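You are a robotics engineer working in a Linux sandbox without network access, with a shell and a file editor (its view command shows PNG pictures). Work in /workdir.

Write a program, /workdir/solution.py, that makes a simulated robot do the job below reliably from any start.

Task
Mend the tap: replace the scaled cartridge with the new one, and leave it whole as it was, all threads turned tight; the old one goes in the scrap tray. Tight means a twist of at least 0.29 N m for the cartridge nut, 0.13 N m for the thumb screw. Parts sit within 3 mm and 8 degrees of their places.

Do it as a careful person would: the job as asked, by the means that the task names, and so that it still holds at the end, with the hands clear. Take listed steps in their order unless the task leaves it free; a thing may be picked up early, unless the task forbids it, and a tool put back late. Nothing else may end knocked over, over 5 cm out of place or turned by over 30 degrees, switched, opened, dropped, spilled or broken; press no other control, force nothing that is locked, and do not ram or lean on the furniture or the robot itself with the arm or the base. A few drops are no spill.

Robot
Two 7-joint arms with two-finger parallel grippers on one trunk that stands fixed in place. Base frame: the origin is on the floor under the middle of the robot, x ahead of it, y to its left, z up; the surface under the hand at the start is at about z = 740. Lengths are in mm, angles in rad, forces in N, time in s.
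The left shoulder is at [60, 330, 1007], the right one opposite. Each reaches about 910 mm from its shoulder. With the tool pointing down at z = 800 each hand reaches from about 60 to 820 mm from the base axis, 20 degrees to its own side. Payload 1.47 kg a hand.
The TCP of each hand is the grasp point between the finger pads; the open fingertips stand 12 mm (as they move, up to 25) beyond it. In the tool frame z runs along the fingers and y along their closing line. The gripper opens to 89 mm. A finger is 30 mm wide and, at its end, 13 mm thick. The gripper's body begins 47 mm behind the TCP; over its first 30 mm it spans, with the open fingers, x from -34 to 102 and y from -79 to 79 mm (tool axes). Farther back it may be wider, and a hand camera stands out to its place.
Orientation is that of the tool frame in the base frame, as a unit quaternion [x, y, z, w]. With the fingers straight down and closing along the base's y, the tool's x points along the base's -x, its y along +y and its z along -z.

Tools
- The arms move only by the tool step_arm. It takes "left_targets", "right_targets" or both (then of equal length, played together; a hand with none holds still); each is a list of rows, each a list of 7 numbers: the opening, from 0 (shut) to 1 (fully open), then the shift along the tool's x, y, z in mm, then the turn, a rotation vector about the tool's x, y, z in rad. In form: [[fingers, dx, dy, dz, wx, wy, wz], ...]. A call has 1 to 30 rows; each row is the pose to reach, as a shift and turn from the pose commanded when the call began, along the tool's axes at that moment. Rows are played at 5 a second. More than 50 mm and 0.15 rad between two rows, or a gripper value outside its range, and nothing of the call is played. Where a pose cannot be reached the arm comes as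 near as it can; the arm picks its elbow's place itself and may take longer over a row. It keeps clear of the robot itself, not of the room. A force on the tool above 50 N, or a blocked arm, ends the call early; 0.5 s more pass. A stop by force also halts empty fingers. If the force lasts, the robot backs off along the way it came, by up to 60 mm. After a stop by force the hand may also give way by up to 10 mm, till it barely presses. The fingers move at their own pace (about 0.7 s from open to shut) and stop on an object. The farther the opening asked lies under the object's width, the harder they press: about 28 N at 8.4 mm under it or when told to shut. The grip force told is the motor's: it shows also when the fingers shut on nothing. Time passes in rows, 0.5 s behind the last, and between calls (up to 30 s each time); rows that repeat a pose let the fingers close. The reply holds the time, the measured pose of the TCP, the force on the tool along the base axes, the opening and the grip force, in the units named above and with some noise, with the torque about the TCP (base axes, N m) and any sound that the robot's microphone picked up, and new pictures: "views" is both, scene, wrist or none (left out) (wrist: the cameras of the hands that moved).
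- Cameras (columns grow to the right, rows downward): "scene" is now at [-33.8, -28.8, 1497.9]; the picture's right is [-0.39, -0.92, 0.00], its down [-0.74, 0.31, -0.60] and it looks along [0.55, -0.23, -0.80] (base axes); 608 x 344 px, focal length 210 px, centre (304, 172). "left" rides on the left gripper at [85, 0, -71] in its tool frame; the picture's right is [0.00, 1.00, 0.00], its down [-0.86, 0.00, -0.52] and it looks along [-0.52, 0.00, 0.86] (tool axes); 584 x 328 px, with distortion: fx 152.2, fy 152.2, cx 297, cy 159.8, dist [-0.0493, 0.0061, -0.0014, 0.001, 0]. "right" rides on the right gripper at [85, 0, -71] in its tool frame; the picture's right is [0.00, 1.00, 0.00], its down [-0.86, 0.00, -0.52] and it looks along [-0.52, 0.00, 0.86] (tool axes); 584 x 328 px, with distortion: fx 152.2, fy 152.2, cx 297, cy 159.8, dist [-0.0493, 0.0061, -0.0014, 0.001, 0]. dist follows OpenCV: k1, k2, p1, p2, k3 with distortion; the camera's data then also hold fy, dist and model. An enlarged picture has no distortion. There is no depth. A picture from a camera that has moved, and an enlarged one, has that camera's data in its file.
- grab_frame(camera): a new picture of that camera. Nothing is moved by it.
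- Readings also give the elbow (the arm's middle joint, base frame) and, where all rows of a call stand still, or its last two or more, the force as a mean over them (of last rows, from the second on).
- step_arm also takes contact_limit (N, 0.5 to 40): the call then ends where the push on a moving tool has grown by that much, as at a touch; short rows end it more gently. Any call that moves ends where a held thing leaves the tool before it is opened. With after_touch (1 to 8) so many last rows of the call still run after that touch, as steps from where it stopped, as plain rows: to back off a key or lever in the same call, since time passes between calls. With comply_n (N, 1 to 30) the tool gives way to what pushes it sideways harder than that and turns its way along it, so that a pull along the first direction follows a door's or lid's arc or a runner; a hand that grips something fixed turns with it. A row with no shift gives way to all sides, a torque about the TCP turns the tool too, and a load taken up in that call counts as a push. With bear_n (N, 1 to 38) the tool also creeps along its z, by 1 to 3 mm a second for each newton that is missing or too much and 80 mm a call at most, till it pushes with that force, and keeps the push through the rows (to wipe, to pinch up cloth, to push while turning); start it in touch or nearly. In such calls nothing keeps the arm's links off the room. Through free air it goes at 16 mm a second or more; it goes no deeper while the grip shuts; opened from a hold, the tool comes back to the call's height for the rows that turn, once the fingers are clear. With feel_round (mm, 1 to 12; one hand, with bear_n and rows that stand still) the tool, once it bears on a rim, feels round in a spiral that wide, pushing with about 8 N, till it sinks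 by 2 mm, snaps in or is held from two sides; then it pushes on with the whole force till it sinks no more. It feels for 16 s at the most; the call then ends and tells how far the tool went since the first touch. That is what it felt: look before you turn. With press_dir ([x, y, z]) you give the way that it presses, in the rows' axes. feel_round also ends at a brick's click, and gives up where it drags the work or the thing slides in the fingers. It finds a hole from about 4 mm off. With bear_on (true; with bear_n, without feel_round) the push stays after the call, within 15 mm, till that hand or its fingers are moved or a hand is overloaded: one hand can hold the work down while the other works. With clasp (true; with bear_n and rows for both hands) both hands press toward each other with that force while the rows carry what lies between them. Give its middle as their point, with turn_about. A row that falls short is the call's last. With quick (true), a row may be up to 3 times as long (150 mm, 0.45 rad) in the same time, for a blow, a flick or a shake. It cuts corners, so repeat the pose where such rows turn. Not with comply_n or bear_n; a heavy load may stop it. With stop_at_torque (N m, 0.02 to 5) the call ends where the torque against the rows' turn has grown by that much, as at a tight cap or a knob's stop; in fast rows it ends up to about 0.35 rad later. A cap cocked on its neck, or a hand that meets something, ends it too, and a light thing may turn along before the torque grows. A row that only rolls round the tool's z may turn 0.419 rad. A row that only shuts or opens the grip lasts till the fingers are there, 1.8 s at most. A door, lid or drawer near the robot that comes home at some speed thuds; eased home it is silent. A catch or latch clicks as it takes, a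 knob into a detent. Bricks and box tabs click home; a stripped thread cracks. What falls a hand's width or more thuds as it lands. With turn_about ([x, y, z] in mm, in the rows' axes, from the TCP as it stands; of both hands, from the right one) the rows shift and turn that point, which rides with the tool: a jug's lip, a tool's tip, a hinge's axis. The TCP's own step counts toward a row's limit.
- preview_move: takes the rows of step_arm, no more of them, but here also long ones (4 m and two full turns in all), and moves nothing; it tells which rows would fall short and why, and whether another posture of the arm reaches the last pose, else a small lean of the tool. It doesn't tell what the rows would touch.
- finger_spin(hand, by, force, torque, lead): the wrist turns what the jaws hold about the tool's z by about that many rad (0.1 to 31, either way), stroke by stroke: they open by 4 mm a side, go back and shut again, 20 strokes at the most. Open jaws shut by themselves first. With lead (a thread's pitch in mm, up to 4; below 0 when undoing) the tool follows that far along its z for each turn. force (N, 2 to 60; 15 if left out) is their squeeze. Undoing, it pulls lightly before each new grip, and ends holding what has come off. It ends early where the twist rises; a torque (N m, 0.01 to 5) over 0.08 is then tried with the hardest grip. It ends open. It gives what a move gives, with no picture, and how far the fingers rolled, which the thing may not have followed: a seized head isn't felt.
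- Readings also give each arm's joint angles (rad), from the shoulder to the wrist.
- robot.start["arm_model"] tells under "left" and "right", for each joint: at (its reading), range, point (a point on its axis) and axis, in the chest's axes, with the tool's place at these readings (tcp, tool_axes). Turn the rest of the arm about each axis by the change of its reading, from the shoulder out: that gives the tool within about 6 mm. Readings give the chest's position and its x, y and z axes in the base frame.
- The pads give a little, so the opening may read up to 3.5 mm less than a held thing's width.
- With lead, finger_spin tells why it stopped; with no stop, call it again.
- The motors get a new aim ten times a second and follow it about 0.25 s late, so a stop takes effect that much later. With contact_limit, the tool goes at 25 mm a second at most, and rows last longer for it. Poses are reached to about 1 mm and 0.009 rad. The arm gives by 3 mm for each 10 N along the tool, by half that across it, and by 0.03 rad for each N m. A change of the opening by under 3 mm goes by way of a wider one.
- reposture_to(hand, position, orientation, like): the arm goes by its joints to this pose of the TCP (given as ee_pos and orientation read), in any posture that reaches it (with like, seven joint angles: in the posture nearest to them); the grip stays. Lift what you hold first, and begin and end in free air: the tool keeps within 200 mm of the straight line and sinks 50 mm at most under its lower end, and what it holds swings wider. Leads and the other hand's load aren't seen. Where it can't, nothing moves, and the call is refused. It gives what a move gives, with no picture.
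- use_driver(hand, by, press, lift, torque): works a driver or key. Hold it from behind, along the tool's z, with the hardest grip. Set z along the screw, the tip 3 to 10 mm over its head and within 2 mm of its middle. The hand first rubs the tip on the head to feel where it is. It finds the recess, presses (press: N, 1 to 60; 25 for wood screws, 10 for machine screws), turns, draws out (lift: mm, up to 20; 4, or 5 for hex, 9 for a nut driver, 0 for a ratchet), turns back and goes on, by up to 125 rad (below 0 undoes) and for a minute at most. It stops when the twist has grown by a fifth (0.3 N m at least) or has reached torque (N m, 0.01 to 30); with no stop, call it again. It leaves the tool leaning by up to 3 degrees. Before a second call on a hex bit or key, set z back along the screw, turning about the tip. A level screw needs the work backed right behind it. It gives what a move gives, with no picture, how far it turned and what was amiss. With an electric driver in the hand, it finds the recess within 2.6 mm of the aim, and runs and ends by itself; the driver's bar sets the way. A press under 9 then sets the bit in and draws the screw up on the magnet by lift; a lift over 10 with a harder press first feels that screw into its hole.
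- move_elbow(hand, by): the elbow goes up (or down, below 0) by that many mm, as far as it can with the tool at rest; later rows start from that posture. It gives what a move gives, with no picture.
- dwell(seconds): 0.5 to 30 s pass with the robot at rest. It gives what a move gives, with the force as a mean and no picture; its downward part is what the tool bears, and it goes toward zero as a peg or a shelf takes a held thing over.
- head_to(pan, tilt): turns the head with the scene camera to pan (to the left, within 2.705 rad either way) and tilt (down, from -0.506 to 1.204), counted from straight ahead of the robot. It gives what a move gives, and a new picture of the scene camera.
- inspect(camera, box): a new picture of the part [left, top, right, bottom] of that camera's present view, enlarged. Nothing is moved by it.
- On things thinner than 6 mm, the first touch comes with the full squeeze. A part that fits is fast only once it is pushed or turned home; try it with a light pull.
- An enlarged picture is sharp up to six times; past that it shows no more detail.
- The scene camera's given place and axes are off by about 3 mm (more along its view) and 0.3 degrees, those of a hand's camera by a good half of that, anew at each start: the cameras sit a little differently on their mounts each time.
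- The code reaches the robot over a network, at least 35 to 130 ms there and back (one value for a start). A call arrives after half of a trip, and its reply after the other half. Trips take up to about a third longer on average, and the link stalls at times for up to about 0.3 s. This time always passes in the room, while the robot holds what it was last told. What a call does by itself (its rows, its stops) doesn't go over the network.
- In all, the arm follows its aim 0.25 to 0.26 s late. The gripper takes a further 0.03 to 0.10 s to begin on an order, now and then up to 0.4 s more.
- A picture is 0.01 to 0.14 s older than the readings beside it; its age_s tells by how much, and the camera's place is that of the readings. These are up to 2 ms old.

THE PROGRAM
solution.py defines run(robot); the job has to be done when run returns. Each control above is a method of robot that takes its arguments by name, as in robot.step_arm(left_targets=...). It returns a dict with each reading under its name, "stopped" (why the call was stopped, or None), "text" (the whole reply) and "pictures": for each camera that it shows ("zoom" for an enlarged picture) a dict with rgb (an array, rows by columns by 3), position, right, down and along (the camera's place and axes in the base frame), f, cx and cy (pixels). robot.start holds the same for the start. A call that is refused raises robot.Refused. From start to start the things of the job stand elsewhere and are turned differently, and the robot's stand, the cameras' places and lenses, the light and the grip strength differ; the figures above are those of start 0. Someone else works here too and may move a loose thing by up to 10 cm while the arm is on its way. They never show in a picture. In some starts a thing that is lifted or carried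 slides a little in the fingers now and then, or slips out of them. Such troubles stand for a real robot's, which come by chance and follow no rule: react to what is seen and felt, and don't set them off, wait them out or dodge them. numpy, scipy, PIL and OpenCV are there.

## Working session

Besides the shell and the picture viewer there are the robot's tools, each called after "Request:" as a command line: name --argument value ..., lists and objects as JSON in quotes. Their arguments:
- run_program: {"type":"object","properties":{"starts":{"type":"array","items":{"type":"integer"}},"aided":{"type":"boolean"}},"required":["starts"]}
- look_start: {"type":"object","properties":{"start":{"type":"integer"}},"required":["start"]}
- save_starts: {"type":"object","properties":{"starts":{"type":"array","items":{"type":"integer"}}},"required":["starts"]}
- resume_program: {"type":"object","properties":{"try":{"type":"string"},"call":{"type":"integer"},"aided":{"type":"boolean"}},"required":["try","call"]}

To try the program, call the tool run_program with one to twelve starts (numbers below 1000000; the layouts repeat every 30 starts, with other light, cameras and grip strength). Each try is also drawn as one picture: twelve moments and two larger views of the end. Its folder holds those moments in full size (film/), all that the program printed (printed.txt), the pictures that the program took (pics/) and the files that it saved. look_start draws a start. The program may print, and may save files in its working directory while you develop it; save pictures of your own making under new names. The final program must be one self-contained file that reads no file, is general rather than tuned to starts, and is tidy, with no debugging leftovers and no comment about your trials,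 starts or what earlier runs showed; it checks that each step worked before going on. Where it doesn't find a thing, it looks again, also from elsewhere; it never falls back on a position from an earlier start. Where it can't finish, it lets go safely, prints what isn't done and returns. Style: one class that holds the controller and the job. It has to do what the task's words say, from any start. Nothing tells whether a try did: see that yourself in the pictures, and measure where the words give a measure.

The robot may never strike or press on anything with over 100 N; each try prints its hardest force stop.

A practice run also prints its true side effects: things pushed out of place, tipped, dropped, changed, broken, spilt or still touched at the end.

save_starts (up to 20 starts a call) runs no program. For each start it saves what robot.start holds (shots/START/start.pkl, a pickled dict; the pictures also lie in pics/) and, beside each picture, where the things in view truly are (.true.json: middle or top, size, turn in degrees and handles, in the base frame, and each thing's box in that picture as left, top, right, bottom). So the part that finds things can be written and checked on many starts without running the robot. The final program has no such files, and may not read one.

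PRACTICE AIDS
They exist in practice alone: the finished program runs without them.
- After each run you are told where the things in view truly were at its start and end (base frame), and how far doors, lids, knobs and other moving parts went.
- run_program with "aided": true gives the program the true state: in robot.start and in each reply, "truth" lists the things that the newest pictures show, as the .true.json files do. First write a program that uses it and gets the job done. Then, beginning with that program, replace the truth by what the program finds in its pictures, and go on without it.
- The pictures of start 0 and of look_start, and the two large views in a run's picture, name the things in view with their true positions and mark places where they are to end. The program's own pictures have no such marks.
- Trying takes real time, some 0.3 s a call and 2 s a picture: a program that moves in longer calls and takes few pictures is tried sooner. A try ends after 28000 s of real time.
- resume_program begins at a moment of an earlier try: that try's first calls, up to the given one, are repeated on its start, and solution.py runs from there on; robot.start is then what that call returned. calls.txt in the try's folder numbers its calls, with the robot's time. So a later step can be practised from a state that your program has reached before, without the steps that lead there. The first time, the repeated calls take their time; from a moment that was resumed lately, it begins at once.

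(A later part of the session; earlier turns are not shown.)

```bash
cd /workdir && cat src/30_vision.py && cat dev/trace.py
```

```text
# ---------------------------------------------------------------- seeing

def lens_of(picture):
    return SimpleNamespace(focal=float(picture["f"]), centre=np.array([picture["cx"], picture["cy"]], float),
                           dist=picture.get("dist"), size=np.array(picture["rgb"].shape[1::-1]))


def camera_axes(picture):
    return np.array([picture["right"], picture["down"], picture["along"]], float).T


def make_view(picture, tool, opening, mount):
    view = lens_of(picture)
    view.picture, view.tool, view.opening, view.maps = picture, tool, opening, {}
    view.tone = cv2.GaussianBlur(np.sqrt(picture["rgb"].astype(np.float32) / 255 + 0.01), (0, 0), 0.8)
    remount(view, mount)
    return view


def remount(view, mount):
    """Set the view's camera by its mount: its place on the tool, and the turn by which its given axes are off."""
    view.camera = place(view.tool, mount[:3]), turn(view.tool[1] @ mount[3:]) @ camera_axes(view.picture)


def project(view, points):
    inner = local(view.camera, points)
    flat = inner[..., :2] / np.maximum(inner[..., 2:], 1.0)
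    if view.dist is not None:
        k1, k2, p1, p2 = view.dist[:4]
        x, y = np.clip(flat[..., 0], -3, 3), np.clip(flat[..., 1], -3, 3)
        square = x * x + y * y
        radial = 1 + k1 * square + k2 * square ** 2
        flat = np.stack([x * radial + 2 * p1 * x * y + p2 * (square + 2 * x * x),
                         y * radial + 2 * p2 * x * y + p1 * (square + 2 * y * y)], -1)
    return flat * view.focal + view.centre


def pixel_size(view, point):
    return float(max(local(view.camera, point)[2], 20.0) / view.focal)


def inside(view, pixels, margin=2):
    return np.all((pixels >= margin) & (pixels < view.size - 1 - margin), axis=-1)


def lookup(image, pixels):
    grid = pixels.reshape(len(pixels), -1, 2).astype(np.float32)
    found = cv2.remap(image, grid, None, cv2.INTER_LINEAR, borderMode=cv2.BORDER_REPLICATE)
    return found.reshape(pixels.shape[:-1] + image.shape[2:])


def hidden(points, eye, drums, blocks, shrink=0.35):
    """Which points a solid hides from the eye."""
    rays = eye - points
    rays[np.abs(rays) < 1e-9] = 1e-9
    result = np.zeros(len(points), bool)
    for radius, low, high in drums:
        a = np.sum(rays[:, :2] ** 2, 1)
        b = np.sum(rays[:, :2] * points[:, :2], 1)
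        root = b * b - a * (np.sum(points[:, :2] ** 2, 1) - (radius - shrink) ** 2)
        span = np.sqrt(np.maximum(root, 0))
        ends = np.sort((np.array([low + shrink, high - shrink]) - points[:, 2:]) / rays[:, 2:], 1)
        first, last = np.maximum((-b - span) / a, ends[:, 0]), np.minimum((-b + span) / a, ends[:, 1])
        result |= (root > 0) & (np.maximum(first, 0) < np.minimum(last, 1))
    for low, high in blocks:
        one, other = (np.add(low, shrink) - points) / rays, (np.subtract(high, shrink) - points) / rays
        first, last = np.minimum(one, other).max(1), np.maximum(one, other).min(1)
        result |= np.maximum(first, 0) < np.minimum(last, 1)
    return result


def unhidden(points, eye, things):
    """Which points none of the things, (shape, pose) pairs, hides from the eye."""
    seen = np.ones(len(points), bool)
    for solid, pose in things:
        seen &= ~hidden(local(pose, points), local(pose, eye), solid.drums, solid.blocks)
    return seen


def in_sight(view, points, things=()):
    """Which points are in the picture and behind neither the gripper nor any of the things."""
    eye, gripper = view.camera[0], finger_blocks(view.opening) + [((-34, -45, -200), (45, 45, -47))]
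    return (inside(view, project(view, points)) & (local(view.camera, points)[:, 2] > 10) & unhidden(points, eye, things)
            & ~hidden(local(view.tool, points), local(view.tool, eye), (), gripper, -0.8))


def contour(view, solid, pose, others=()):
    """The edge points of a thing that the view shows, in the thing's axes, with their normals in the picture."""
    points, tangents = [solid.points], [solid.tangents]
    eye = local(pose, view.camera[0])
    for radius, low, high in solid.drums:
        if high - low >= 5 and np.hypot(*eye[:2]) > radius:
            heights = np.arange(low + solid.spacing / 2, high, solid.spacing)
            for side in (-1, 1):
                foot = level(bearing(eye) + side * np.arccos(radius / np.hypot(*eye[:2]))) * radius
                points.append(foot + heights[:, None] * UP)
                tangents.append(np.tile(UP, (len(heights), 1)))
    points, tangents = np.concatenate(points), np.concatenate(tangents)
    along = project(view, place(pose, points + tangents * 0.5)) - project(view, place(pose, points))
    length = np.linalg.norm(along, axis=1)
    seen = in_sight(view, place(pose, points), [(solid, pose), *others])
    seen &= length > 0.12 / pixel_size(view, pose[0])
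    return points[seen], along[seen][:, ::-1] * [-1, 1] / length[seen, None]


def nearest_edges(view, pixels, normals, reach):
    """Search along each normal; gives the offset of the likeliest edge in pixels and its strength (0 to 1)."""
    steps = np.arange(-np.ceil(reach) - 1.5, np.ceil(reach) + 1.6, 0.5)
    line = pixels[:, None] + normals[:, None] * steps[:, None]
    aside = normals[:, None, ::-1] * [1.2, -1.2]
    profile = (lookup(view.tone, line) + lookup(view.tone, line + aside) + lookup(view.tone, line - aside)) / 3
    slope = np.linalg.norm(profile[:, 2:] - profile[:, :-2], axis=2)
    before, middle, after, steps = slope[:, :-2], slope[:, 1:-1], slope[:, 2:], steps[2:-2]
    strength = np.where((middle >= before) & (middle > after), middle ** 2 / (middle ** 2 + 0.025 ** 2), 0)
    best = np.argmax(strength * np.exp(-0.5 * (steps / (0.6 * reach)) ** 2), axis=1)
    chosen = np.arange(len(best)), best
    curve = np.minimum(before[chosen] - 2 * middle[chosen] + after[chosen], -1e-6)
    return steps[best] + np.clip(0.25 * (before[chosen] - after[chosen]) / curve, -0.25, 0.25), strength[chosen]


def colour_map(view, colour):
    """How well each pixel fits a colour, from 0 to 1."""
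    if colour not in view.maps:
        rgb = cv2.GaussianBlur(view.picture["rgb"].astype(np.float32) / 255, (0, 0), 1.0)
        hue, saturation, value = cv2.split(cv2.cvtColor(rgb, cv2.COLOR_RGB2HSV))

        def band(x, *corners):
            return np.interp(x, corners, [0, 1, 1, 0]).astype(np.float32)

        green = band(hue, 70, 90, 170, 185) * band(saturation, 0.07, 0.12, 0.38, 0.48) * band(value, 0.06, 0.12, 2, 3)
        pale = band(saturation, -1, 0, 0.25, 0.4) * (1 - green)
        view.maps.update(
            green=green, metal=pale, pale=pale * band(value, 0.12, 0.25, 2, 3),
            blue=band(hue, 200, 212, 240, 255) * band(saturation, 0.32, 0.52, 2, 3),
            brass=band(hue, 12, 24, 65, 85) * band(saturation, 0.15, 0.27, 2, 3),
            wood=band(hue, 15, 25, 70, 85) * band(saturation, 0.03, 0.1, 0.6, 0.7) * band(value, 0.4, 0.55, 2, 3),
            red=band((hue + 180) % 360, 160, 170, 190, 198) * band(saturation, 0.45, 0.6, 2, 3),
            dark=band(value, -1, 0, 0.2, 0.34) * (1 - 0.7 * green))
    return view.maps[colour]


def edge_maps(view, spread):
    """For eight directions of the normal: how clear an edge lies within spread pixels."""
    if spread not in view.maps:
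        tone = cv2.GaussianBlur(view.tone, (0, 0), 0.3 + 0.25 * spread)
        dx, dy = cv2.Sobel(tone, -1, 1, 0, scale=0.125), cv2.Sobel(tone, -1, 0, 1, scale=0.125)
        xx, xy, yy = (dx * dx).sum(2), (dx * dy).sum(2), (dy * dy).sum(2)
        clear = (xx + yy) / (xx + yy + (0.022 / (1 + 0.15 * spread)) ** 2)
        disc = cv2.getStructuringElement(cv2.MORPH_ELLIPSE, (spread // 2 * 2 + 1,) * 2)
        maps = []
        for a in np.arange(8) * PI / 8:
            share = (xx * np.cos(a) ** 2 + xy * np.sin(2 * a) + yy * np.sin(a) ** 2) / (xx + yy + 1e-9)
            maps.append(cv2.dilate((clear * share ** 4).astype(np.float32), disc))
        view.maps[spread] = np.array(maps) - 0.5 * np.mean(maps, 0)
    return view.maps[spread]


def likeness(view, solid, pose, shifts, spread, others=(), most=160):
    """How well the picture shows the thing at each shift of the pose: (by its edges, by its colours)."""
    def mean_at(images, layers, points):
        pixels = project(view, points[None] + shifts[:, None])
        seen = inside(view, pixels)
        index = np.where(seen[..., None], np.rint(pixels), 0).astype(int)
        return (images[layers, index[..., 1], index[..., 0]] * seen).sum(1) / max(len(points), 12)

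    points, normals = contour(view, solid, pose, others)
    some = slice(None, None, len(points) // most + 1)
    directions = np.rint(np.arctan2(normals[some, 1], normals[some, 0]) / (PI / 8)).astype(int) % 8
    by_edges = mean_at(edge_maps(view, spread), directions, place(pose, points[some]))
    seen = np.flatnonzero(in_sight(view, place(pose, solid.skin), [(solid, pose), *others]))
    seen = seen[::len(seen) // (most // 2) + 1]
    if len(seen) < 4:
        return by_edges, np.full(len(shifts), 0.5)
    names, layers = np.unique(solid.colours[seen], return_inverse=True)
    return by_edges, mean_at(np.array([colour_map(view, n) for n in names]), layers, place(pose, solid.skin[seen]))


def sweep(view, solid, poses, shifts, others=(), count=3):
    """The likeliest few of the poses, each tried at all shifts."""
    step = np.sort(np.linalg.norm(shifts - shifts[0], axis=1))[1] if len(shifts) > 1 else 1.0
    spread = int(np.clip(step / pixel_size(view, poses[0][0]), 1, 9))
    ranked = []
    for pose in poses:
        by_edges, by_colours = likeness(view, solid, pose, shifts, spread, others)
        score = by_edges + 0.35 * by_colours
        for _ in range(count):
            best = np.argmax(score)
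            ranked.append((score[best], (pose[0] + shifts[best], pose[1])))
            score[np.linalg.norm(shifts - shifts[best], axis=1) < 3.1 * step] = -1
    return [pose for _, pose in sorted(ranked, key=lambda entry: -entry[0])[:count]]


def level_grid(xs, ys, z=0.0):
    return np.stack(np.meshgrid(xs, ys, [z]), -1)[:, :, 0].astype(float)


def level_shifts(reach, step):
    line = np.arange(-(reach // step), reach // step + 1) * step
    shifts = level_grid(line, line).reshape(-1, 3)
    return shifts[np.linalg.norm(shifts, axis=1) <= reach + 1e-6]


def edge_equations(view, solid, pose, reach, others=()):
    """For each edge point: where it is, how its pixel follows a shift of it, how far off it is, and its weight."""
    points, normals = contour(view, solid, pose, others)
    if not len(points):
        return np.zeros((0, 3)), np.zeros((0, 3)), np.zeros(0), np.zeros(0)
    points = place(pose, points)
    pixels = project(view, points)
    reach = max(reach / pixel_size(view, pose[0]), 1.5)
    offsets, strength = nearest_edges(view, pixels, normals, reach)
    slopes = np.stack([np.sum((project(view, points + 0.1 * axis) - pixels) * normals, 1) * 10 for axis in np.eye(3)], 1)
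    return points, slopes, offsets, strength / (1 + (offsets / (0.35 * reach)) ** 2) ** 2


def refine(views, solid, pose, freedom, others=(), axes=np.eye(3), reaches=(3, 2, 2, 1.2, 1.2, 0.8, 0.8)):
    """Draw a pose onto the edges. freedom: how far it may well shift along, and turn about, each of the axes.

    Gives the pose and a score from 0 to 1: the share of its edges that is there, less what its colours lack.
    """
    pivot, gone = solid.points.mean(0), np.zeros(6)
    stiffness = np.diag(1 / np.maximum(np.array(freedom, float), 1e-4) ** 2)
    for reach in reaches:
        centre = place(pose, pivot)
        normal, pull = stiffness.copy(), -stiffness @ gone
        for view in views:
            points, slopes, offsets, weights = edge_equations(view, solid, pose, reach, others)
            rows = np.hstack([slopes @ axes, np.cross(points - centre, slopes) @ axes])
            normal += 0.25 * (rows.T * weights) @ rows
            pull += 0.25 * (rows.T * weights) @ offsets
        step = np.linalg.solve(normal, pull)
        gone += step
        turned = turn(axes @ step[3:]) @ pose[1]
        pose = centre + axes @ step[:3] - turned @ pivot, turned
    scores = []
    for view in views:
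        weights = edge_equations(view, solid, pose, max(1.6, 3 * pixel_size(view, pose[0])), others)[3]
        by_colours = likeness(view, solid, pose, np.zeros((1, 3)), 1, others)[1][0]
        scores.append(weights.sum() / max(len(weights), 40) * min(1.0, 0.4 + 0.8 * by_colours))
    return pose, float(np.mean(scores))


def spot(views, solid, poses, shifts, freedom, others=(), axes=np.eye(3), count=3):
    """The best fit, with its score, among the poses and their shifts."""
    reach = max(3.0, 3 * pixel_size(views[0], poses[0][0]))
    reaches = reach * np.array([1, 0.7, 0.7, 0.4, 0.4, 0.27, 0.27])
    return max((refine(views, solid, pose, freedom, others, axes, reaches)
                for pose in sweep(views[0], solid, poses, shifts, others, count)), key=lambda fit: fit[1])


def turn_to_key(views, pose, others):
    """Spin a cartridge's pose to its square stem and then to its key; the score tells how clear the key is."""
    others = [(SHAPES["new"], spun(pose, PI + bearing(local(pose, views[-1].camera[0])))), *others]
    poses = [spun(pose, angle) for angle in np.arange(0, PI / 2, 0.08)]
    stem = spot(views[::-1], STEM_SHAPE, poses, np.zeros((1, 3)), (0.4, 0.4, 0.2, 0, 0, 0.1), others, count=4)[0]
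    fits = []
    for quarter in range(4):
        turned = spun((pose[0], stem[1]), quarter * PI / 2)
        score = max(refine([view], KEY_SHAPE, turned, (0.5, 0.5, 0.5, 0, 0, 0), others, reaches=(1.5, 1))[1]
                    for view in views)
        fits.append((turned, score))
    return max(fits, key=lambda fit: fit[1])


def seen_from_above(view, image, grid):
    """An image of the view laid onto a level grid of points; zero where the view doesn't show them."""
    seen = in_sight(view, grid.reshape(-1, 3)).reshape(grid.shape[:2] + (1,) * (image.ndim - 2))
    return lookup(image, project(view, grid)) * seen


def changes(view, earlier, grid):
    """How much a view differs from an earlier one from the same place, from 0 to 1, on a level grid."""
    now, then = (seen_from_above(each, each.tone, grid) for each in (view, earlier))
    both = (now[..., 0] > 0) & (then[..., 0] > 0)
    gain = np.median(then[both] / now[both], axis=0)
    return np.clip(np.linalg.norm(now * gain - then, axis=2) * both / 0.15 - 0.35, 0, 1).astype(np.float32)


def peaks(weights, grid, size, count):
    """The points of the grid about which the weights gather in patches of about that radius."""
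    cells = size / apart(grid[0, 0], grid[0, 1])
    heap = cv2.GaussianBlur(weights, (0, 0), 0.5 * cells) - 0.8 * cv2.GaussianBlur(weights, (0, 0), 1.5 * cells)
    found = []
    while len(found) < count and heap.max() > 0.06:
        row, column = np.unravel_index(np.argmax(heap), heap.shape)
        found.append(grid[row, column])
        cv2.circle(heap, (int(column), int(row)), int(1.4 * cells), 0, -1)
    return found




# ======================= development tracing =======================
import json, time, traceback, functools
np.set_printoptions(precision=1, suppress=True, linewidth=200)
TRUE = {'screw':'thumb screw','lever':'tap lever','dome':'cover dome','nut':'cartridge nut','new':'new cartridge','old':'scaled cartridge','tray':'scrap tray','board':'tap kit board'}
LOG = open('log.txt','w',buffering=1); G = SimpleNamespace(job=None,depth=0,n=0,truth={},view=None,fresh={},hook=None,limit=2500)
def log(*a): print('%4.0f'%(G.job.state['t'] if G.job else 0),' '*G.depth+' '.join(str(x) for x in a),file=LOG)
def note(rep):
    for t in rep.get('truth') or []: G.truth[t['name']]=t; G.fresh[t['name']]=G.n
def fmt(x):
    if isinstance(x,tuple) and len(x)==2 and isinstance(x[1],np.ndarray) and x[1].shape==(3,3):
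        return '(%s ln%.2f x%.2f z%.2f)'%(np.asarray(x[0]),lean(x),bearing(x[1][:,0]),bearing(x[1][:,2]))
    if isinstance(x,(float,np.floating)): return '%.2f'%x
    if isinstance(x,(list,tuple)): return '['+' '.join(fmt(y) for y in x)+']'
    if isinstance(x,SimpleNamespace): return 'v%d'%getattr(x,'n',-1)
    return str(x)
def versus(name,pose):
    t=G.truth.get(TRUE.get(name))
    if not t or pose is None: return ''
    c=place(pose,{'lever':[34,0,8.5],'new':[1.5,0,33],'old':[1.5,0,33],'screw':[0,0,12.5],'dome':[0,0,18],'nut':[0,0,11],'tray':[0,0,15],'board':[0,0,14.5]}[name])
    return 'ERR%s tilt %d/%d dyaw %d age %d'%(c-t['centre'],np.degrees(lean(pose)),t['tilt'],np.degrees(wrap(bearing(pose[1][:,0])-np.radians(t['yaw']-90))),G.n-G.fresh[TRUE[name]])
_spot=spot
def spot(views,solid,poses,shifts,*a,**k):
    t0=time.process_time(); r=_spot(views,solid,poses,shifts,*a,**k); name=next((n for n,s in SHAPES.items() if s is solid),'stem')
    if G.depth>=0 and not getattr(G,'quiet',0): log('spot',name,fmt(views),len(poses),fmt(r),versus(name,r[0]) if name in TRUE else '','%.1fs'%(time.process_time()-t0))
    FITS.write(json.dumps(dict(name=name,views=[getattr(v,'n',-1) for v in views],p=np.asarray(r[0][0]).tolist(),R=r[0][1].tolist(),score=r[1]))+'\n')
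    return r
FITS=open('fits.jsonl','w',buffering=1)
_key=turn_to_key
def turn_to_key(*a):
    r=_key(*a); log('key',fmt(r),versus('new',r[0])); return r
def traced(name):
    f=getattr(TapMender,name)
    @functools.wraps(f)
    def g(self,*a,**k):
        log('>',name,self.hand[0],*[fmt(x) for x in a]); G.depth+=1
        if name=='calibrate': G.quiet=1
        try: r=f(self,*a,**k)
        except Exception as e:
            G.depth-=1; G.quiet=0; log('!',name,repr(e)[:200]); raise
        G.depth-=1; extra=''
        if name=='calibrate': G.quiet=0; extra=fmt(self.poses['body'])+str(self.mounts[self.hand]*[1,1,1,1e3,1e3,1e3])+versus('screw',self.poses['screw'])
        if name=='in_hand': extra=fmt(self.grasp)+versus(self.held,chain(self.tool(),self.grasp))
        if name in('locate','examine'): extra=versus(a[0],r)
        if r is not None or extra: log('<',name,fmt(r),extra)
        return r
    setattr(TapMender,name,g)
for _n in 'survey calibrate prepare take_off scrap_old put_on locate examine fallen_on_tap in_hand pick_up lift let_go set_down park lower_into find_socket park_screw unscrew pull_tight twist_now screw_home insert sits make_safe is_bare find_tray'.split():
    if hasattr(TapMender,_n): traced(_n)
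_call=TapMender.call
def call(self,control,**k):
    G.job=self
    if self.state['t']>G.limit: raise SystemError('too long')
    r=_call(self,control,**k); note(r); h=self.hand; rows=k.get(h+'_targets')
    ex={a:b for a,b in r.items() if a not in('stopped','text','t','pictures','truth') and not a.startswith(('left_','right_','chest','head')) and 'allow a turn' not in a}
    s=self.stance()
    if control!='dwell': log('.',control if not rows else len(rows),h[0],s[:3],'t%.2f y%.2f j%.2f'%(np.hypot(*s[3:5]),s[5],self.reading('joint angles')[6]),'F',self.reading('ft_force'),'Mz',self.reading('moment')[2],'w',self.reading('width'),self.reading('grasp_force'),
        {a:b for a,b in k.items() if a not in (h+'_targets','views')} or '',(r['stopped'] or '')[:100],str(ex)[:300] if ex else '')
    if G.hook: G.hook(self)
    return r
TapMender.call=call
_picture=TapMender.picture
def picture(self,*a):
    robot=self.robot
    class Spy:
        def inspect(s,**k): r=robot.inspect(**k); G.n+=1; note(r); s.truth=r.get('truth'); return r
    self.robot=spy=Spy()
    try: v=_picture(self,*a)
    finally: self.robot=robot
    v.n=G.n; d={x:(b.tolist() if hasattr(b,'tolist') else b) for x,b in v.picture.items() if x!='rgb'}
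    d.update(hand=self.hand,truth=spy.truth,tcp=v.tool[0].tolist(),quat=self.reading('orientation'),width=v.opening,mount=self.mounts[self.hand].tolist(),
             poses={n:[np.asarray(p[0]).tolist(),p[1].tolist()] for n,p in self.poses.items()},held=self.held,grasp=self.held and [self.grasp[0].tolist(),self.grasp[1].tolist()])
    cv2.imwrite('v%03d.png'%G.n,v.picture['rgb'][:,:,::-1]); json.dump(d,open('v%03d.json'%G.n,'w')); return v
TapMender.picture=picture
def run(robot):
    note(robot.start); t0=time.process_time()
    try:
        job=TapMender(robot); G.job=job
        globals().get('experiment',TapMender.work)(job)
    except Exception: log(traceback.format_exc()); print(traceback.format_exc()[-400:])
    print('t %.0f cpu %.0f pics %d'%(job.state['t'],time.process_time()-t0,G.n))
```

```bash
cd /workdir && sed -n 1,420p src/40_job.py
```

```text
# ---------------------------------------------------------------- the job

def part(label, seat, width, tips, waist, entry, loose=0.0, pitch=0.0, tight=0.0, angles=None):
    """What the hands need to know of a part.

    seat: its height over the table when home; tips, waist: how far over its underside the fingertips
    end when it stands, and where they take it when it lies; entry, loose: how far over its seat it
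    meets a narrow fit, and is let go; angles: where the camera may be, counted from its key or arm.
    """
    return SimpleNamespace(label=label, seat=seat, width=width, tips=tips, waist=waist, entry=entry,
                           loose=loose, pitch=pitch, tight=tight, angles=angles)


KEYED = (0, 0.3, -0.25, 0.6, PI, PI + 0.35, PI - 0.35, PI + 0.7, PI - 0.7)
PARTS = {
    "screw": part("thumb screw", 129.0, 22.0, 15.0, 18.5, 13.0, loose=3.2, pitch=0.8, tight=0.13),
    "lever": part("lever", 125.0, 39.0, 2.5, 8.5, 16.0, angles=(0, 0.3, -0.25, PI, PI + 0.3, PI - 0.3)),
    "dome": part("cover dome", 88.0, 50.0, 8.0, 21.0, 26.0, loose=10.0),
    "nut": part("cartridge nut", 92.0, 45.0, 3.5, 14.0, 16.0, loose=4.6, pitch=1.5, tight=0.29),
    "old": part("old cartridge", 75.0, 34.0, 28.0, 26.0, 26.0),
    "new": part("new cartridge", 75.0, 34.0, 23.0, 26.0, 26.0, loose=3.0, angles=KEYED),
}
COLOURS = {"new": "blue", "tray": "red", "board": "wood"}
SIDES = {"left": 1, "right": -1}
FACING = np.diag([1.0, -1.0, -1.0])
ROLL_LIMIT = 2.8
LONGEST_STRETCH = 647.0
CONVINCING = 0.33
STILL = np.zeros((1, 3))


class TapMender:
    def __init__(self, robot):
        self.robot, self.state = robot, dict(robot.start)
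        self.aims, self.openings, self.lenses, self.mounts, self.shoulders = {}, {}, {}, {}, {}
        for self.hand in SIDES:
            picture, tool = robot.start["pictures"][self.hand], self.tool()
            self.aims[self.hand], self.openings[self.hand] = self.stance(), FULL_OPENING
            self.lenses[self.hand] = lens_of(picture)
            self.lenses[self.hand].camera = chain(inverse(tool), (picture["position"], camera_axes(picture)))
            self.mounts[self.hand] = np.r_[self.lenses[self.hand].camera[0], 0, 0, 0]
            self.shoulders[self.hand] = np.add(self.state["chest position"], np.dot(
                robot.start["arm_model"][self.hand]["point"][0], self.state["chest axes"]))
        self.table = 740.0
        self.poses, self.last_seen = {}, {}
        self.stations, self.references = [], []
        self.grid = self.mat = None
        self.held = self.grasp = None

    # ------------------------------------------------------------ the arms

    def call(self, control, **arguments):
        reply = getattr(self.robot, control)(**arguments)
        self.state.update(reply)
        return reply

    def reading(self, name):
        return self.state[f"{self.hand}_{name}"]

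    def tool(self):
        return np.array(self.reading("ee_pos"), float), Rotation.from_quat(self.reading("orientation")).as_matrix()

    def stance(self):
        """The measured stance; the last joint tells in which turn its yaw lies."""
        tool = self.tool()
        roll = SIDES[self.hand] * (PI + self.reading("joint angles")[6])
        return stance_of(tool, bearing(tool[0] - self.reading("elbow")) + roll)

    def middle_yaw(self, point):
        return bearing(point - self.shoulders[self.hand]) + SIDES[self.hand] * PI

    def stance_for(self, pose):
        return stance_of(pose, self.middle_yaw(pose[0]))

    def stretch(self, pose):
        """How far the wrist is from the shoulder."""
        wrist = local(pose, self.shoulders[self.hand]) + [0, 0, 247]
        return float(np.hypot(np.hypot(*wrist[:2]) - 76, wrist[2]))

    def reaches(self, pose):
        roll = self.stance_for(pose)[5] - self.middle_yaw(pose[0])
        return 170 < self.stretch(pose) < LONGEST_STRETCH and abs(roll) < ROLL_LIMIT - 0.04

    def within_reach(self, pose, lowest):
        while self.stretch(pose) > LONGEST_STRETCH and pose[0][2] > lowest + 2:
            pose = raised(pose, -2)
        return pose

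    def rows(self, stances):
        start = pose_of(self.aims[self.hand])
        return [[float(value) for value in (min(self.openings[self.hand] / FULL_OPENING, 1), *local(start, stance[:3]),
                                            *turn_of(start[1].T @ pose_of(stance)[1]))] for stance in stances]

    def play(self, stances, **guards):
        """Go through the stances. Tells whether a guard ended the move; any other stop is a failure."""
        for first in range(0, len(stances), 30):
            batch = stances[first:first + 30]
            stopped = self.call("step_arm", **{f"{self.hand}_targets": self.rows(batch)}, views="none", **guards)["stopped"]
            aim = self.aims[self.hand] = batch[-1].copy()
            actual = self.stance()
            actual[:3] -= np.multiply(self.reading("ft_force"), [0.15, 0.15, 0.3])
            if stopped or "bear_n" in guards or np.linalg.norm(actual[:3] - aim[:3]) > 5:
                along = slice(0, 3) if apart(actual, aim) > 1.5 else slice(2, 3)
                aim[along] = actual[along]
            if np.abs(actual[3:] - aim[3:]).max() > 0.03:
                aim[3:] = actual[3:]
            if self.held and (self.reading("width") < 3 or "left the tool" in (stopped or "")):
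                label = PARTS[self.held].label
                self.last_seen[self.held] = place(self.tool(), self.grasp[0])
                self.held = None
                raise RuntimeError(f"the {label} slipped out of the fingers")
            if stopped and not guards:
                raise RuntimeError(f"the {self.hand} arm was stopped: {stopped}")
            if stopped:
                return True
        return False

    def move(self, pose, stride=40, hold=0, **guards):
        stances = between(self.aims[self.hand], stance_of(pose, self.aims[self.hand][5]), stride)
        return self.play(stances + stances[-1:] * hold, **guards)

    def shift(self, up=0.0, roll=0.0, stride=40, hold=0, **guards):
        stances = between(self.aims[self.hand], self.aims[self.hand] + [0, 0, up, 0, 0, roll], stride)
        return self.play(stances + stances[-1:] * hold, **guards)

    def grip(self, opening):
        self.openings[self.hand] = min(opening, FULL_OPENING)
        self.shift()

    def settle(self, pose, tolerance=0.3):
        """Bring the measured pose onto the wanted one; what the arm was off by is allowed for from then on."""
        for _ in range(4):
            error = stance_of(pose, self.aims[self.hand][5]) - self.stance()
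            if np.hypot(*error[:2]) < tolerance and abs(error[2]) < 0.7 and np.abs(error[3:]).max() < 0.012:
                return
            self.aims[self.hand] -= 0.8 * error
            self.move(pose)

    def clearance(self, tool, opening=None, ignore=()):
        """How far the hand, and what it holds, is from the table and the known things."""
        points = hand_points(round(self.reading("width") if opening is None else opening))
        if self.held:
            points = np.concatenate([points, place(self.grasp, SHAPES[self.held].points[::2])])
        points = place(tool, points)
        least = points[:, 2].min() - self.table
        for solid, pose in self.things(*ignore):
            near = points[np.linalg.norm(points - place(pose, solid.middle), axis=1) < solid.size + 90]
            least = min(least, distance_to(solid, local(pose, near)).min(initial=least))
        return least

    def travel(self, pose, opening=None):
        """Go up, across and down to a pose in free air, high enough to clear what is in the way."""
        if opening is not None:
            self.openings[self.hand] = min(opening, FULL_OPENING)
        width = self.reading("width") if self.held else self.openings[self.hand]
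        start, goal = self.aims[self.hand].copy(), self.stance_for(pose)
        hang = max(25.0, place(self.grasp, SHAPES[self.held].points)[:, 2].max() if self.held else 0)
        height = max(start[2], goal[2], self.table + hang + 90 if apart(start, goal) > 70 else 0)
        for height in np.arange(height, height + 200, 10):
            first, last = (np.r_[self.within_reach((at(end, height), pose_of(end)[1]), end[2])[0], end[3:]]
                           for end in (start, goal))
            rolled, on_the_way = first.copy(), 0.14 * apart(start, goal) / 40 + 0.3
            rolled[5] = np.clip(np.clip(first[5], goal[5] - on_the_way, goal[5] + on_the_way),
                                *(self.middle_yaw(first[:3]) + np.array([-ROLL_LIMIT, ROLL_LIMIT])))
            if all(self.clearance(pose_of(stance), width) > 7
                   for stance in between(first, rolled, 15) + between(rolled, last, 15)):
                break
        corners, stride = [start, first, rolled, last, goal], 30 if self.held else 45
        self.play([stance for a, b in zip(corners, corners[1:]) if np.abs(a - b).max() > 0.01
                   for stance in between(a, b, stride)] + [goal])

    def use(self, hand):
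        """Work with this hand from now on; the other one draws back to its own side."""
        if hand != self.hand:
            self.stand_by()
            self.hand = hand

    def stand_by(self):
        side = SIDES[self.hand]
        self.travel((at(self.shoulders[self.hand] + [270, side * 110, 0], self.table + 360),
                     turn_z(side * 0.95) @ FINGERS_DOWN), FULL_OPENING)

    # ------------------------------------------------------------ looking

    def things(self, *but):
        return [(SHAPES[name], pose) for name, pose in self.poses.items() if name not in but]

    def picture(self, centre, half):
        """An enlarged view about a pixel of the hand's camera, half as many pixels to each side."""
        size = self.lenses[self.hand].size
        half = np.minimum(half * size / size[1], size / 2)
        centre = np.clip(centre, half, size - half)
        reply = self.robot.inspect(camera=self.hand, box=[int(x) for x in (*(centre - half), *(centre + half))])
        return make_view(reply["pictures"]["zoom"], self.tool(), self.reading("width"), self.mounts[self.hand])

    def look(self, point, radius):
        lens, point = self.lenses[self.hand], local(self.tool(), point)
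        return self.picture(project(lens, point), max(radius / pixel_size(lens, point), 24))

    def overview(self, station):
        hand, position, yaw = station
        self.use(hand)
        self.travel(self.within_reach((position, turn_z(yaw) @ FINGERS_DOWN), self.table + 200),
                    None if self.held else FULL_OPENING)
        lens = self.lenses[hand]
        return self.picture(lens.centre - [0, 0.17 * lens.focal], 0.55 * lens.focal)

    def find_tap(self):
        """Find the tap roughly, by its plate, from above the table."""
        for y in (60, 260, -60):
            station = ("left", np.array([360.0, y, self.table + 410]), 0.0 if y < 100 else 0.4)
            view = self.overview(station)
            poses = [(np.array([520.0, y - 60, self.table]), turn_z(PI + angle)) for angle in np.arange(-3, 4) * 0.15]
            shifts = level_grid(np.arange(-230, 231, 7), np.arange(-330, 331, 7)).reshape(-1, 3)
            pose, score = spot([view], SHAPES["body"], poses, shifts, (10, 10, 0, 0, 0, 0.2), count=5)
            if score > CONVINCING:
                self.put_tap(pose)
                self.stations, self.references = [station], [view]
                return
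        raise RuntimeError("the tap was not found")

    def put_tap(self, pose):
        self.poses["body"], self.table = pose, pose[0][2]
        self.poses.update({name: self.seat(name) for name in PARTS if name != "new"})

    def seat(self, name):
        return raised(self.poses["body"], PARTS[name].seat)

    def calibrate(self, hand, looks, doubt):
        """Look at the tap from several sides and solve for its pose and for the camera's mount together.

        looks: (yaw from the wrist's middle, tilt toward the shoulder); doubt: how far off the tap may be.
        """
        self.use(hand)
        tap, given, views = self.poses["body"], self.mounts[hand], []
        top = place(self.seat("screw"), UP * 25)
        for roll, tilt in looks:
            up = np.cos(tilt) * UP + np.sin(tilt) * level(bearing(self.shoulders[hand] - top))
            axes = turn(tilt_to(up)) @ turn_z(self.middle_yaw(top) + roll) @ FINGERS_DOWN
            self.travel((top + 42 * up, axes), FULL_OPENING)
            views.append(self.look(top - UP * 60, 105))

        def unpack(x):
            for view in views:
                remount(view, given + x[:6])
            return tap[0] + x[6:9], turn_z(x[9]) @ tap[1]

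        def misfit(x):
            pose = unpack(x)
            return np.concatenate([(project(view, place(pose, points)) - pixels).ravel() * weight
                                   for view, points, pixels, weight in marks] + [x / spread])

        spread, x = np.array([2, 2, 2, 0.004, 0.004, 0.004, doubt, doubt, doubt, doubt / 100]), np.zeros(10)
        for reach in (18, 3, 1):
            self.put_tap(unpack(x))
            marks = []
            for view in views:
                for name, points, weight in (("screw", UP[None] * 24, 2.5), ("body", BOLTS, 1.0)):
                    pose, score = spot([view], SHAPES[name], [self.poses[name]], level_shifts(reach, 1),
                                       (3, 3, 0, 0, 0, 0.03 * (name == "body")), self.things(name, "old"))
                    points = points[in_sight(view, place(pose, points), self.things(name))]
                    if score > CONVINCING and len(points):
                        marks.append((view, local(self.poses["body"], place(self.poses[name], points)),
                                      project(view, place(pose, points)), weight))
            if len(marks) <= len(views):
                raise RuntimeError("the tap could not be measured")
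            x = least_squares(misfit, x, x_scale=spread, loss="soft_l1").x
        self.put_tap(unpack(x))
        self.mounts[hand] = given + x[:6]
        for station, view in zip(self.stations, self.references):
            if station[0] == hand:
                remount(view, self.mounts[hand])

    def note_station(self, hand, ahead, aside, height, yaw):
        self.stations.append((hand, self.poses["body"][0] + [ahead, aside, height], yaw))
        self.references.append(self.overview(self.stations[-1]))

    def survey(self):
        """Find the tap and what stands about it, and keep pictures of the table to compare with later."""
        for hand in ("left", "right"):
            self.hand = hand
            self.stand_by()
            self.call("move_elbow", hand=hand, by=300)
        self.hand = "left"
        self.find_tap()
        self.find_leaflet()
        self.calibrate("left", [(-2.4, 0), (-1.3, 0.35), (0, 0), (1.3, 0.35), (2.0, 0)], 10.0)
        self.note_station("left", -20, 20, 300, PI)
        self.note_station("left", -130, 300, 380, 0.75)
        self.calibrate("right", [(2.2, 0), (0.6, 0), (-1.0, 0)], 0.1)
        self.note_station("right", -130, -230, 380, -0.6)
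        tap = self.poses["body"][0]
        self.grid = level_grid(tap[0] + np.arange(-330, 261, 3), tap[1] + np.arange(-480, 601, 3), self.table)
        self.mat = np.max([seen_from_above(view, colour_map(view, "green"), self.grid) for view in self.references], 0) > 0.5
        for name in ("tray", "board"):
            guesses = [fit for view in self.references for fit in self.candidates(name, view, None, False)]
            if guesses:
                self.poses[name] = max(guesses, key=lambda fit: fit[1])[0]

    def find_leaflet(self):
        poses = [chain(self.poses["body"], (np.array([-140.0, -30, 0]), turn_z(angle) @ turn_y(-LEAFLET_LEAN)))
                 for angle in np.arange(-4, 5) * 0.05]
        shifts = level_grid(np.arange(-80, 81, 6), np.arange(-170, 171, 6)).reshape(-1, 3)
        pose, score = spot(self.references[:1], SHAPES["leaflet"], poses, shifts, (10, 10, 0, 0, 0, 0.1), self.things())
        if score > CONVINCING:
            self.poses["leaflet"] = pose

    def floor_at(self, point):
        """The height of the level surface under a point."""
        for name, (low, high), top in (("board", BOARD, 14.0), ("body", PLATE, PLATE[1][2]), ("tray", TRAY, 4.0)):
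            if name in self.poses:
                x, y, _ = local(self.poses[name], point)
                if low[0] < x < high[0] and low[1] < y < high[1]:
                    return self.table + top
        return self.table

    def rests_near(self, name, view, point, reach):
        """The best fit of a thing that rests, any way up, near where the view shows a point."""
        solid, eye, poses = SHAPES[name], view.camera[0], []
        floors = {self.floor_at(point + level(a) * 20) for a in range(6)} if name in PARTS else {self.table}
        for floor in floors:
            for pose in ways_to_rest(name, at(point, floor)):
                centre = place(pose, solid.middle)
                seen_at = eye + (point - eye) * (centre[2] - eye[2]) / (point[2] - eye[2])
                poses.append((pose[0] + seen_at - centre, pose[1]))
        tilt = 0.1 * (name in PARTS)
        return spot([view], solid, poses, level_shifts(reach, max(reach / 8, 2)), (10, 10, 0.3, tilt, tilt, 0.2),
                    self.things(name), count=6 if name in PARTS else 3)

    def candidates(self, name, view, earlier, closer):
        """Fits of a thing at the places where its colour shows or the table has changed, the best first."""
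        solid, grid = SHAPES[name], self.grid + UP * 18
        weights = seen_from_above(view, colour_map(view, COLOURS[name]), grid) if name in COLOURS else changes(view, earlier, grid)
        points = peaks(weights, grid, 0.8 * min(solid.size, 30) if name in PARTS else 0.8 * solid.size, 9 if name not in COLOURS else 3)
        if name not in COLOURS:
            for other in set(PARTS) & set(self.poses) - {name}:
                known = project(view, place(self.poses[other], SHAPES[other].points))
                points = [point for point in points
                          if np.linalg.norm(known - project(view, point), axis=1).min() * pixel_size(view, point) > 8]
            points = sorted(points, key=lambda point: apart(point, self.last_seen[name]))[:5]
        reach = max(0.45 * solid.size, 18)
        fits = [self.rests_near(name, self.look(point, solid.size + 45) if closer else view, point, reach) for point in points]
        return sorted((fit for fit in fits if fit[1] > 0.8 * CONVINCING), key=lambda fit: -fit[1])

    def search(self, name):
        """Yield places where a thing may be, from one station after the other."""
        order = list(zip(self.stations, self.references))
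        if name in self.last_seen:
            order.sort(key=lambda entry: apart(entry[0][1] + level(entry[0][2]) * 100, self.last_seen[name]))
        for station, earlier in order:
            if not self.held or station[0] == self.hand:
                for pose, _ in self.candidates(name, self.overview(station), earlier, name in PARTS)[:2]:
                    yield pose

    def hand_for(self, name, point):
        """The left hand, or for the old cartridge the right, unless only the other one reaches."""
        first, second = ("right", "left") if name == "old" else ("left", "right")
        return first if apart(point, self.shoulders[first]) < max(705, apart(point, self.shoulders[second])) else second

    def look_at(self, name, pose, yaw=None, shun=()):
        """Hold the camera over a thing, on a side from which it shows well, and take a picture."""
        solid, others = SHAPES[name], self.things(name)
        points, choices = place(pose, solid.points), []
        above = at(middle_of(name, pose), points[:, 2].max() + 42)
        wish = self.aims[self.hand][5] if yaw is None else self.middle_yaw(above) + wrap(yaw - self.middle_yaw(above))
        for angle in [wish, *(self.middle_yaw(above) + np.linspace(-2.6, 2.6, 9))]:
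            tool = (above, turn_z(angle) @ FINGERS_DOWN)
            while self.clearance(tool, FULL_OPENING) < 12 and tool[0][2] < above[2] + 200:
                tool = raised(tool, 10)
            cost = (10 * (1 - unhidden(points, place(tool, self.mounts[self.hand][:3]), others).mean())
                    + 0.5 * abs(angle - wish) + 0.02 * (tool[0][2] - above[2]) + 100 * (not self.reaches(tool))
                    + sum(6 * max(0, 1.5 - abs(wrap(angle - stance_of(view.tool, 0)[5]))) for view in shun))
            choices.append((cost, tool))
        self.travel(min(choices, key=lambda choice: choice[0])[1], FULL_OPENING)
        return self.look(place(pose, solid.middle), solid.size + 25)

    def examine(self, name, guess, trusted):
        """Measure a part near a guess. One view will do for a standing part that is where it was left."""
        solid, others = SHAPES[name], self.things(name)
        self.use(self.hand_for(name, guess[0]))
        keyed = PARTS[name].angles is not None and lean(guess) < 0.45
        views = [self.look_at(name, guess, bearing(-guess[1][:, 0]) if keyed else None)]
        tilt = 0.04 if name == "lever" else 0.01
        poses = [spun(guess, angle) for angle in ((0, 0.1, -0.1) if name == "lever" else (0,))]
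        pose, score = spot(views, solid, poses, level_shifts(14, 1), (3, 3, 0.3, tilt, tilt, 0.1), others)
        if not (trusted and lean(guess) < 0.2 and score > CONVINCING + 0.05 and apart(pose[0], guess[0]) < 4):
            if not self.on_tap(guess):
                pose, score = max((pose, score), self.rests_near(name, views[0], place(guess, solid.middle), 20),
                                  key=lambda fit: fit[1])
            if score < 0.6 * CONVINCING:
                return None
            views.insert(0, self.look_at(name, pose, shun=views))
            ray = place(pose, solid.middle) - views[1].camera[0]
            shifts = (np.arange(-20, 21, 1.5)[:, None, None] * ray / np.linalg.norm(ray) + level_shifts(3, 1.5)).reshape(-1, 3)
            pose, score = spot(views, solid, [pose], shifts, (5, 5, 5, 0.3, 0.3, 0.3), others, count=4)
            pose, score = refine(views, solid, pose, (3, 3, 3, 0.2, 0.2, 0.2), others)
            if score < CONVINCING:
                return None
            if lean(pose) < 0.07 and name != "lever":
                pose = refine(views, solid, righted(pose), (3, 3, 3, 0, 0, 0.1), others)[0]
        while name == "new" and lean(pose) < 0.45:
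            pose, clear = turn_to_key(views[::-1], pose, others)
            if clear > CONVINCING or len(views) > 3:
                break
            views.insert(0, self.look_at(name, pose, shun=views))
        return pose

    def on_tap(self, pose):
        return apart(pose[0], self.poses["body"][0]) < 20 and pose[0][2] > self.table + 60 and lean(pose) < 0.6

    def locate(self, name):
        """Look where a part was left; if it isn't there, search the tap and the table."""
        guess = self.poses.pop(name, None)
        pose = guess and self.examine(name, guess, True)
        if guess:
            self.last_seen[name] = guess[0]
        if not pose and name in self.last_seen and apart(self.last_seen[name], self.poses["body"][0]) < 50:
            pose = self.fallen_on_tap(name)
        for _ in range(2):
            for guess in () if pose else self.search(name):
```

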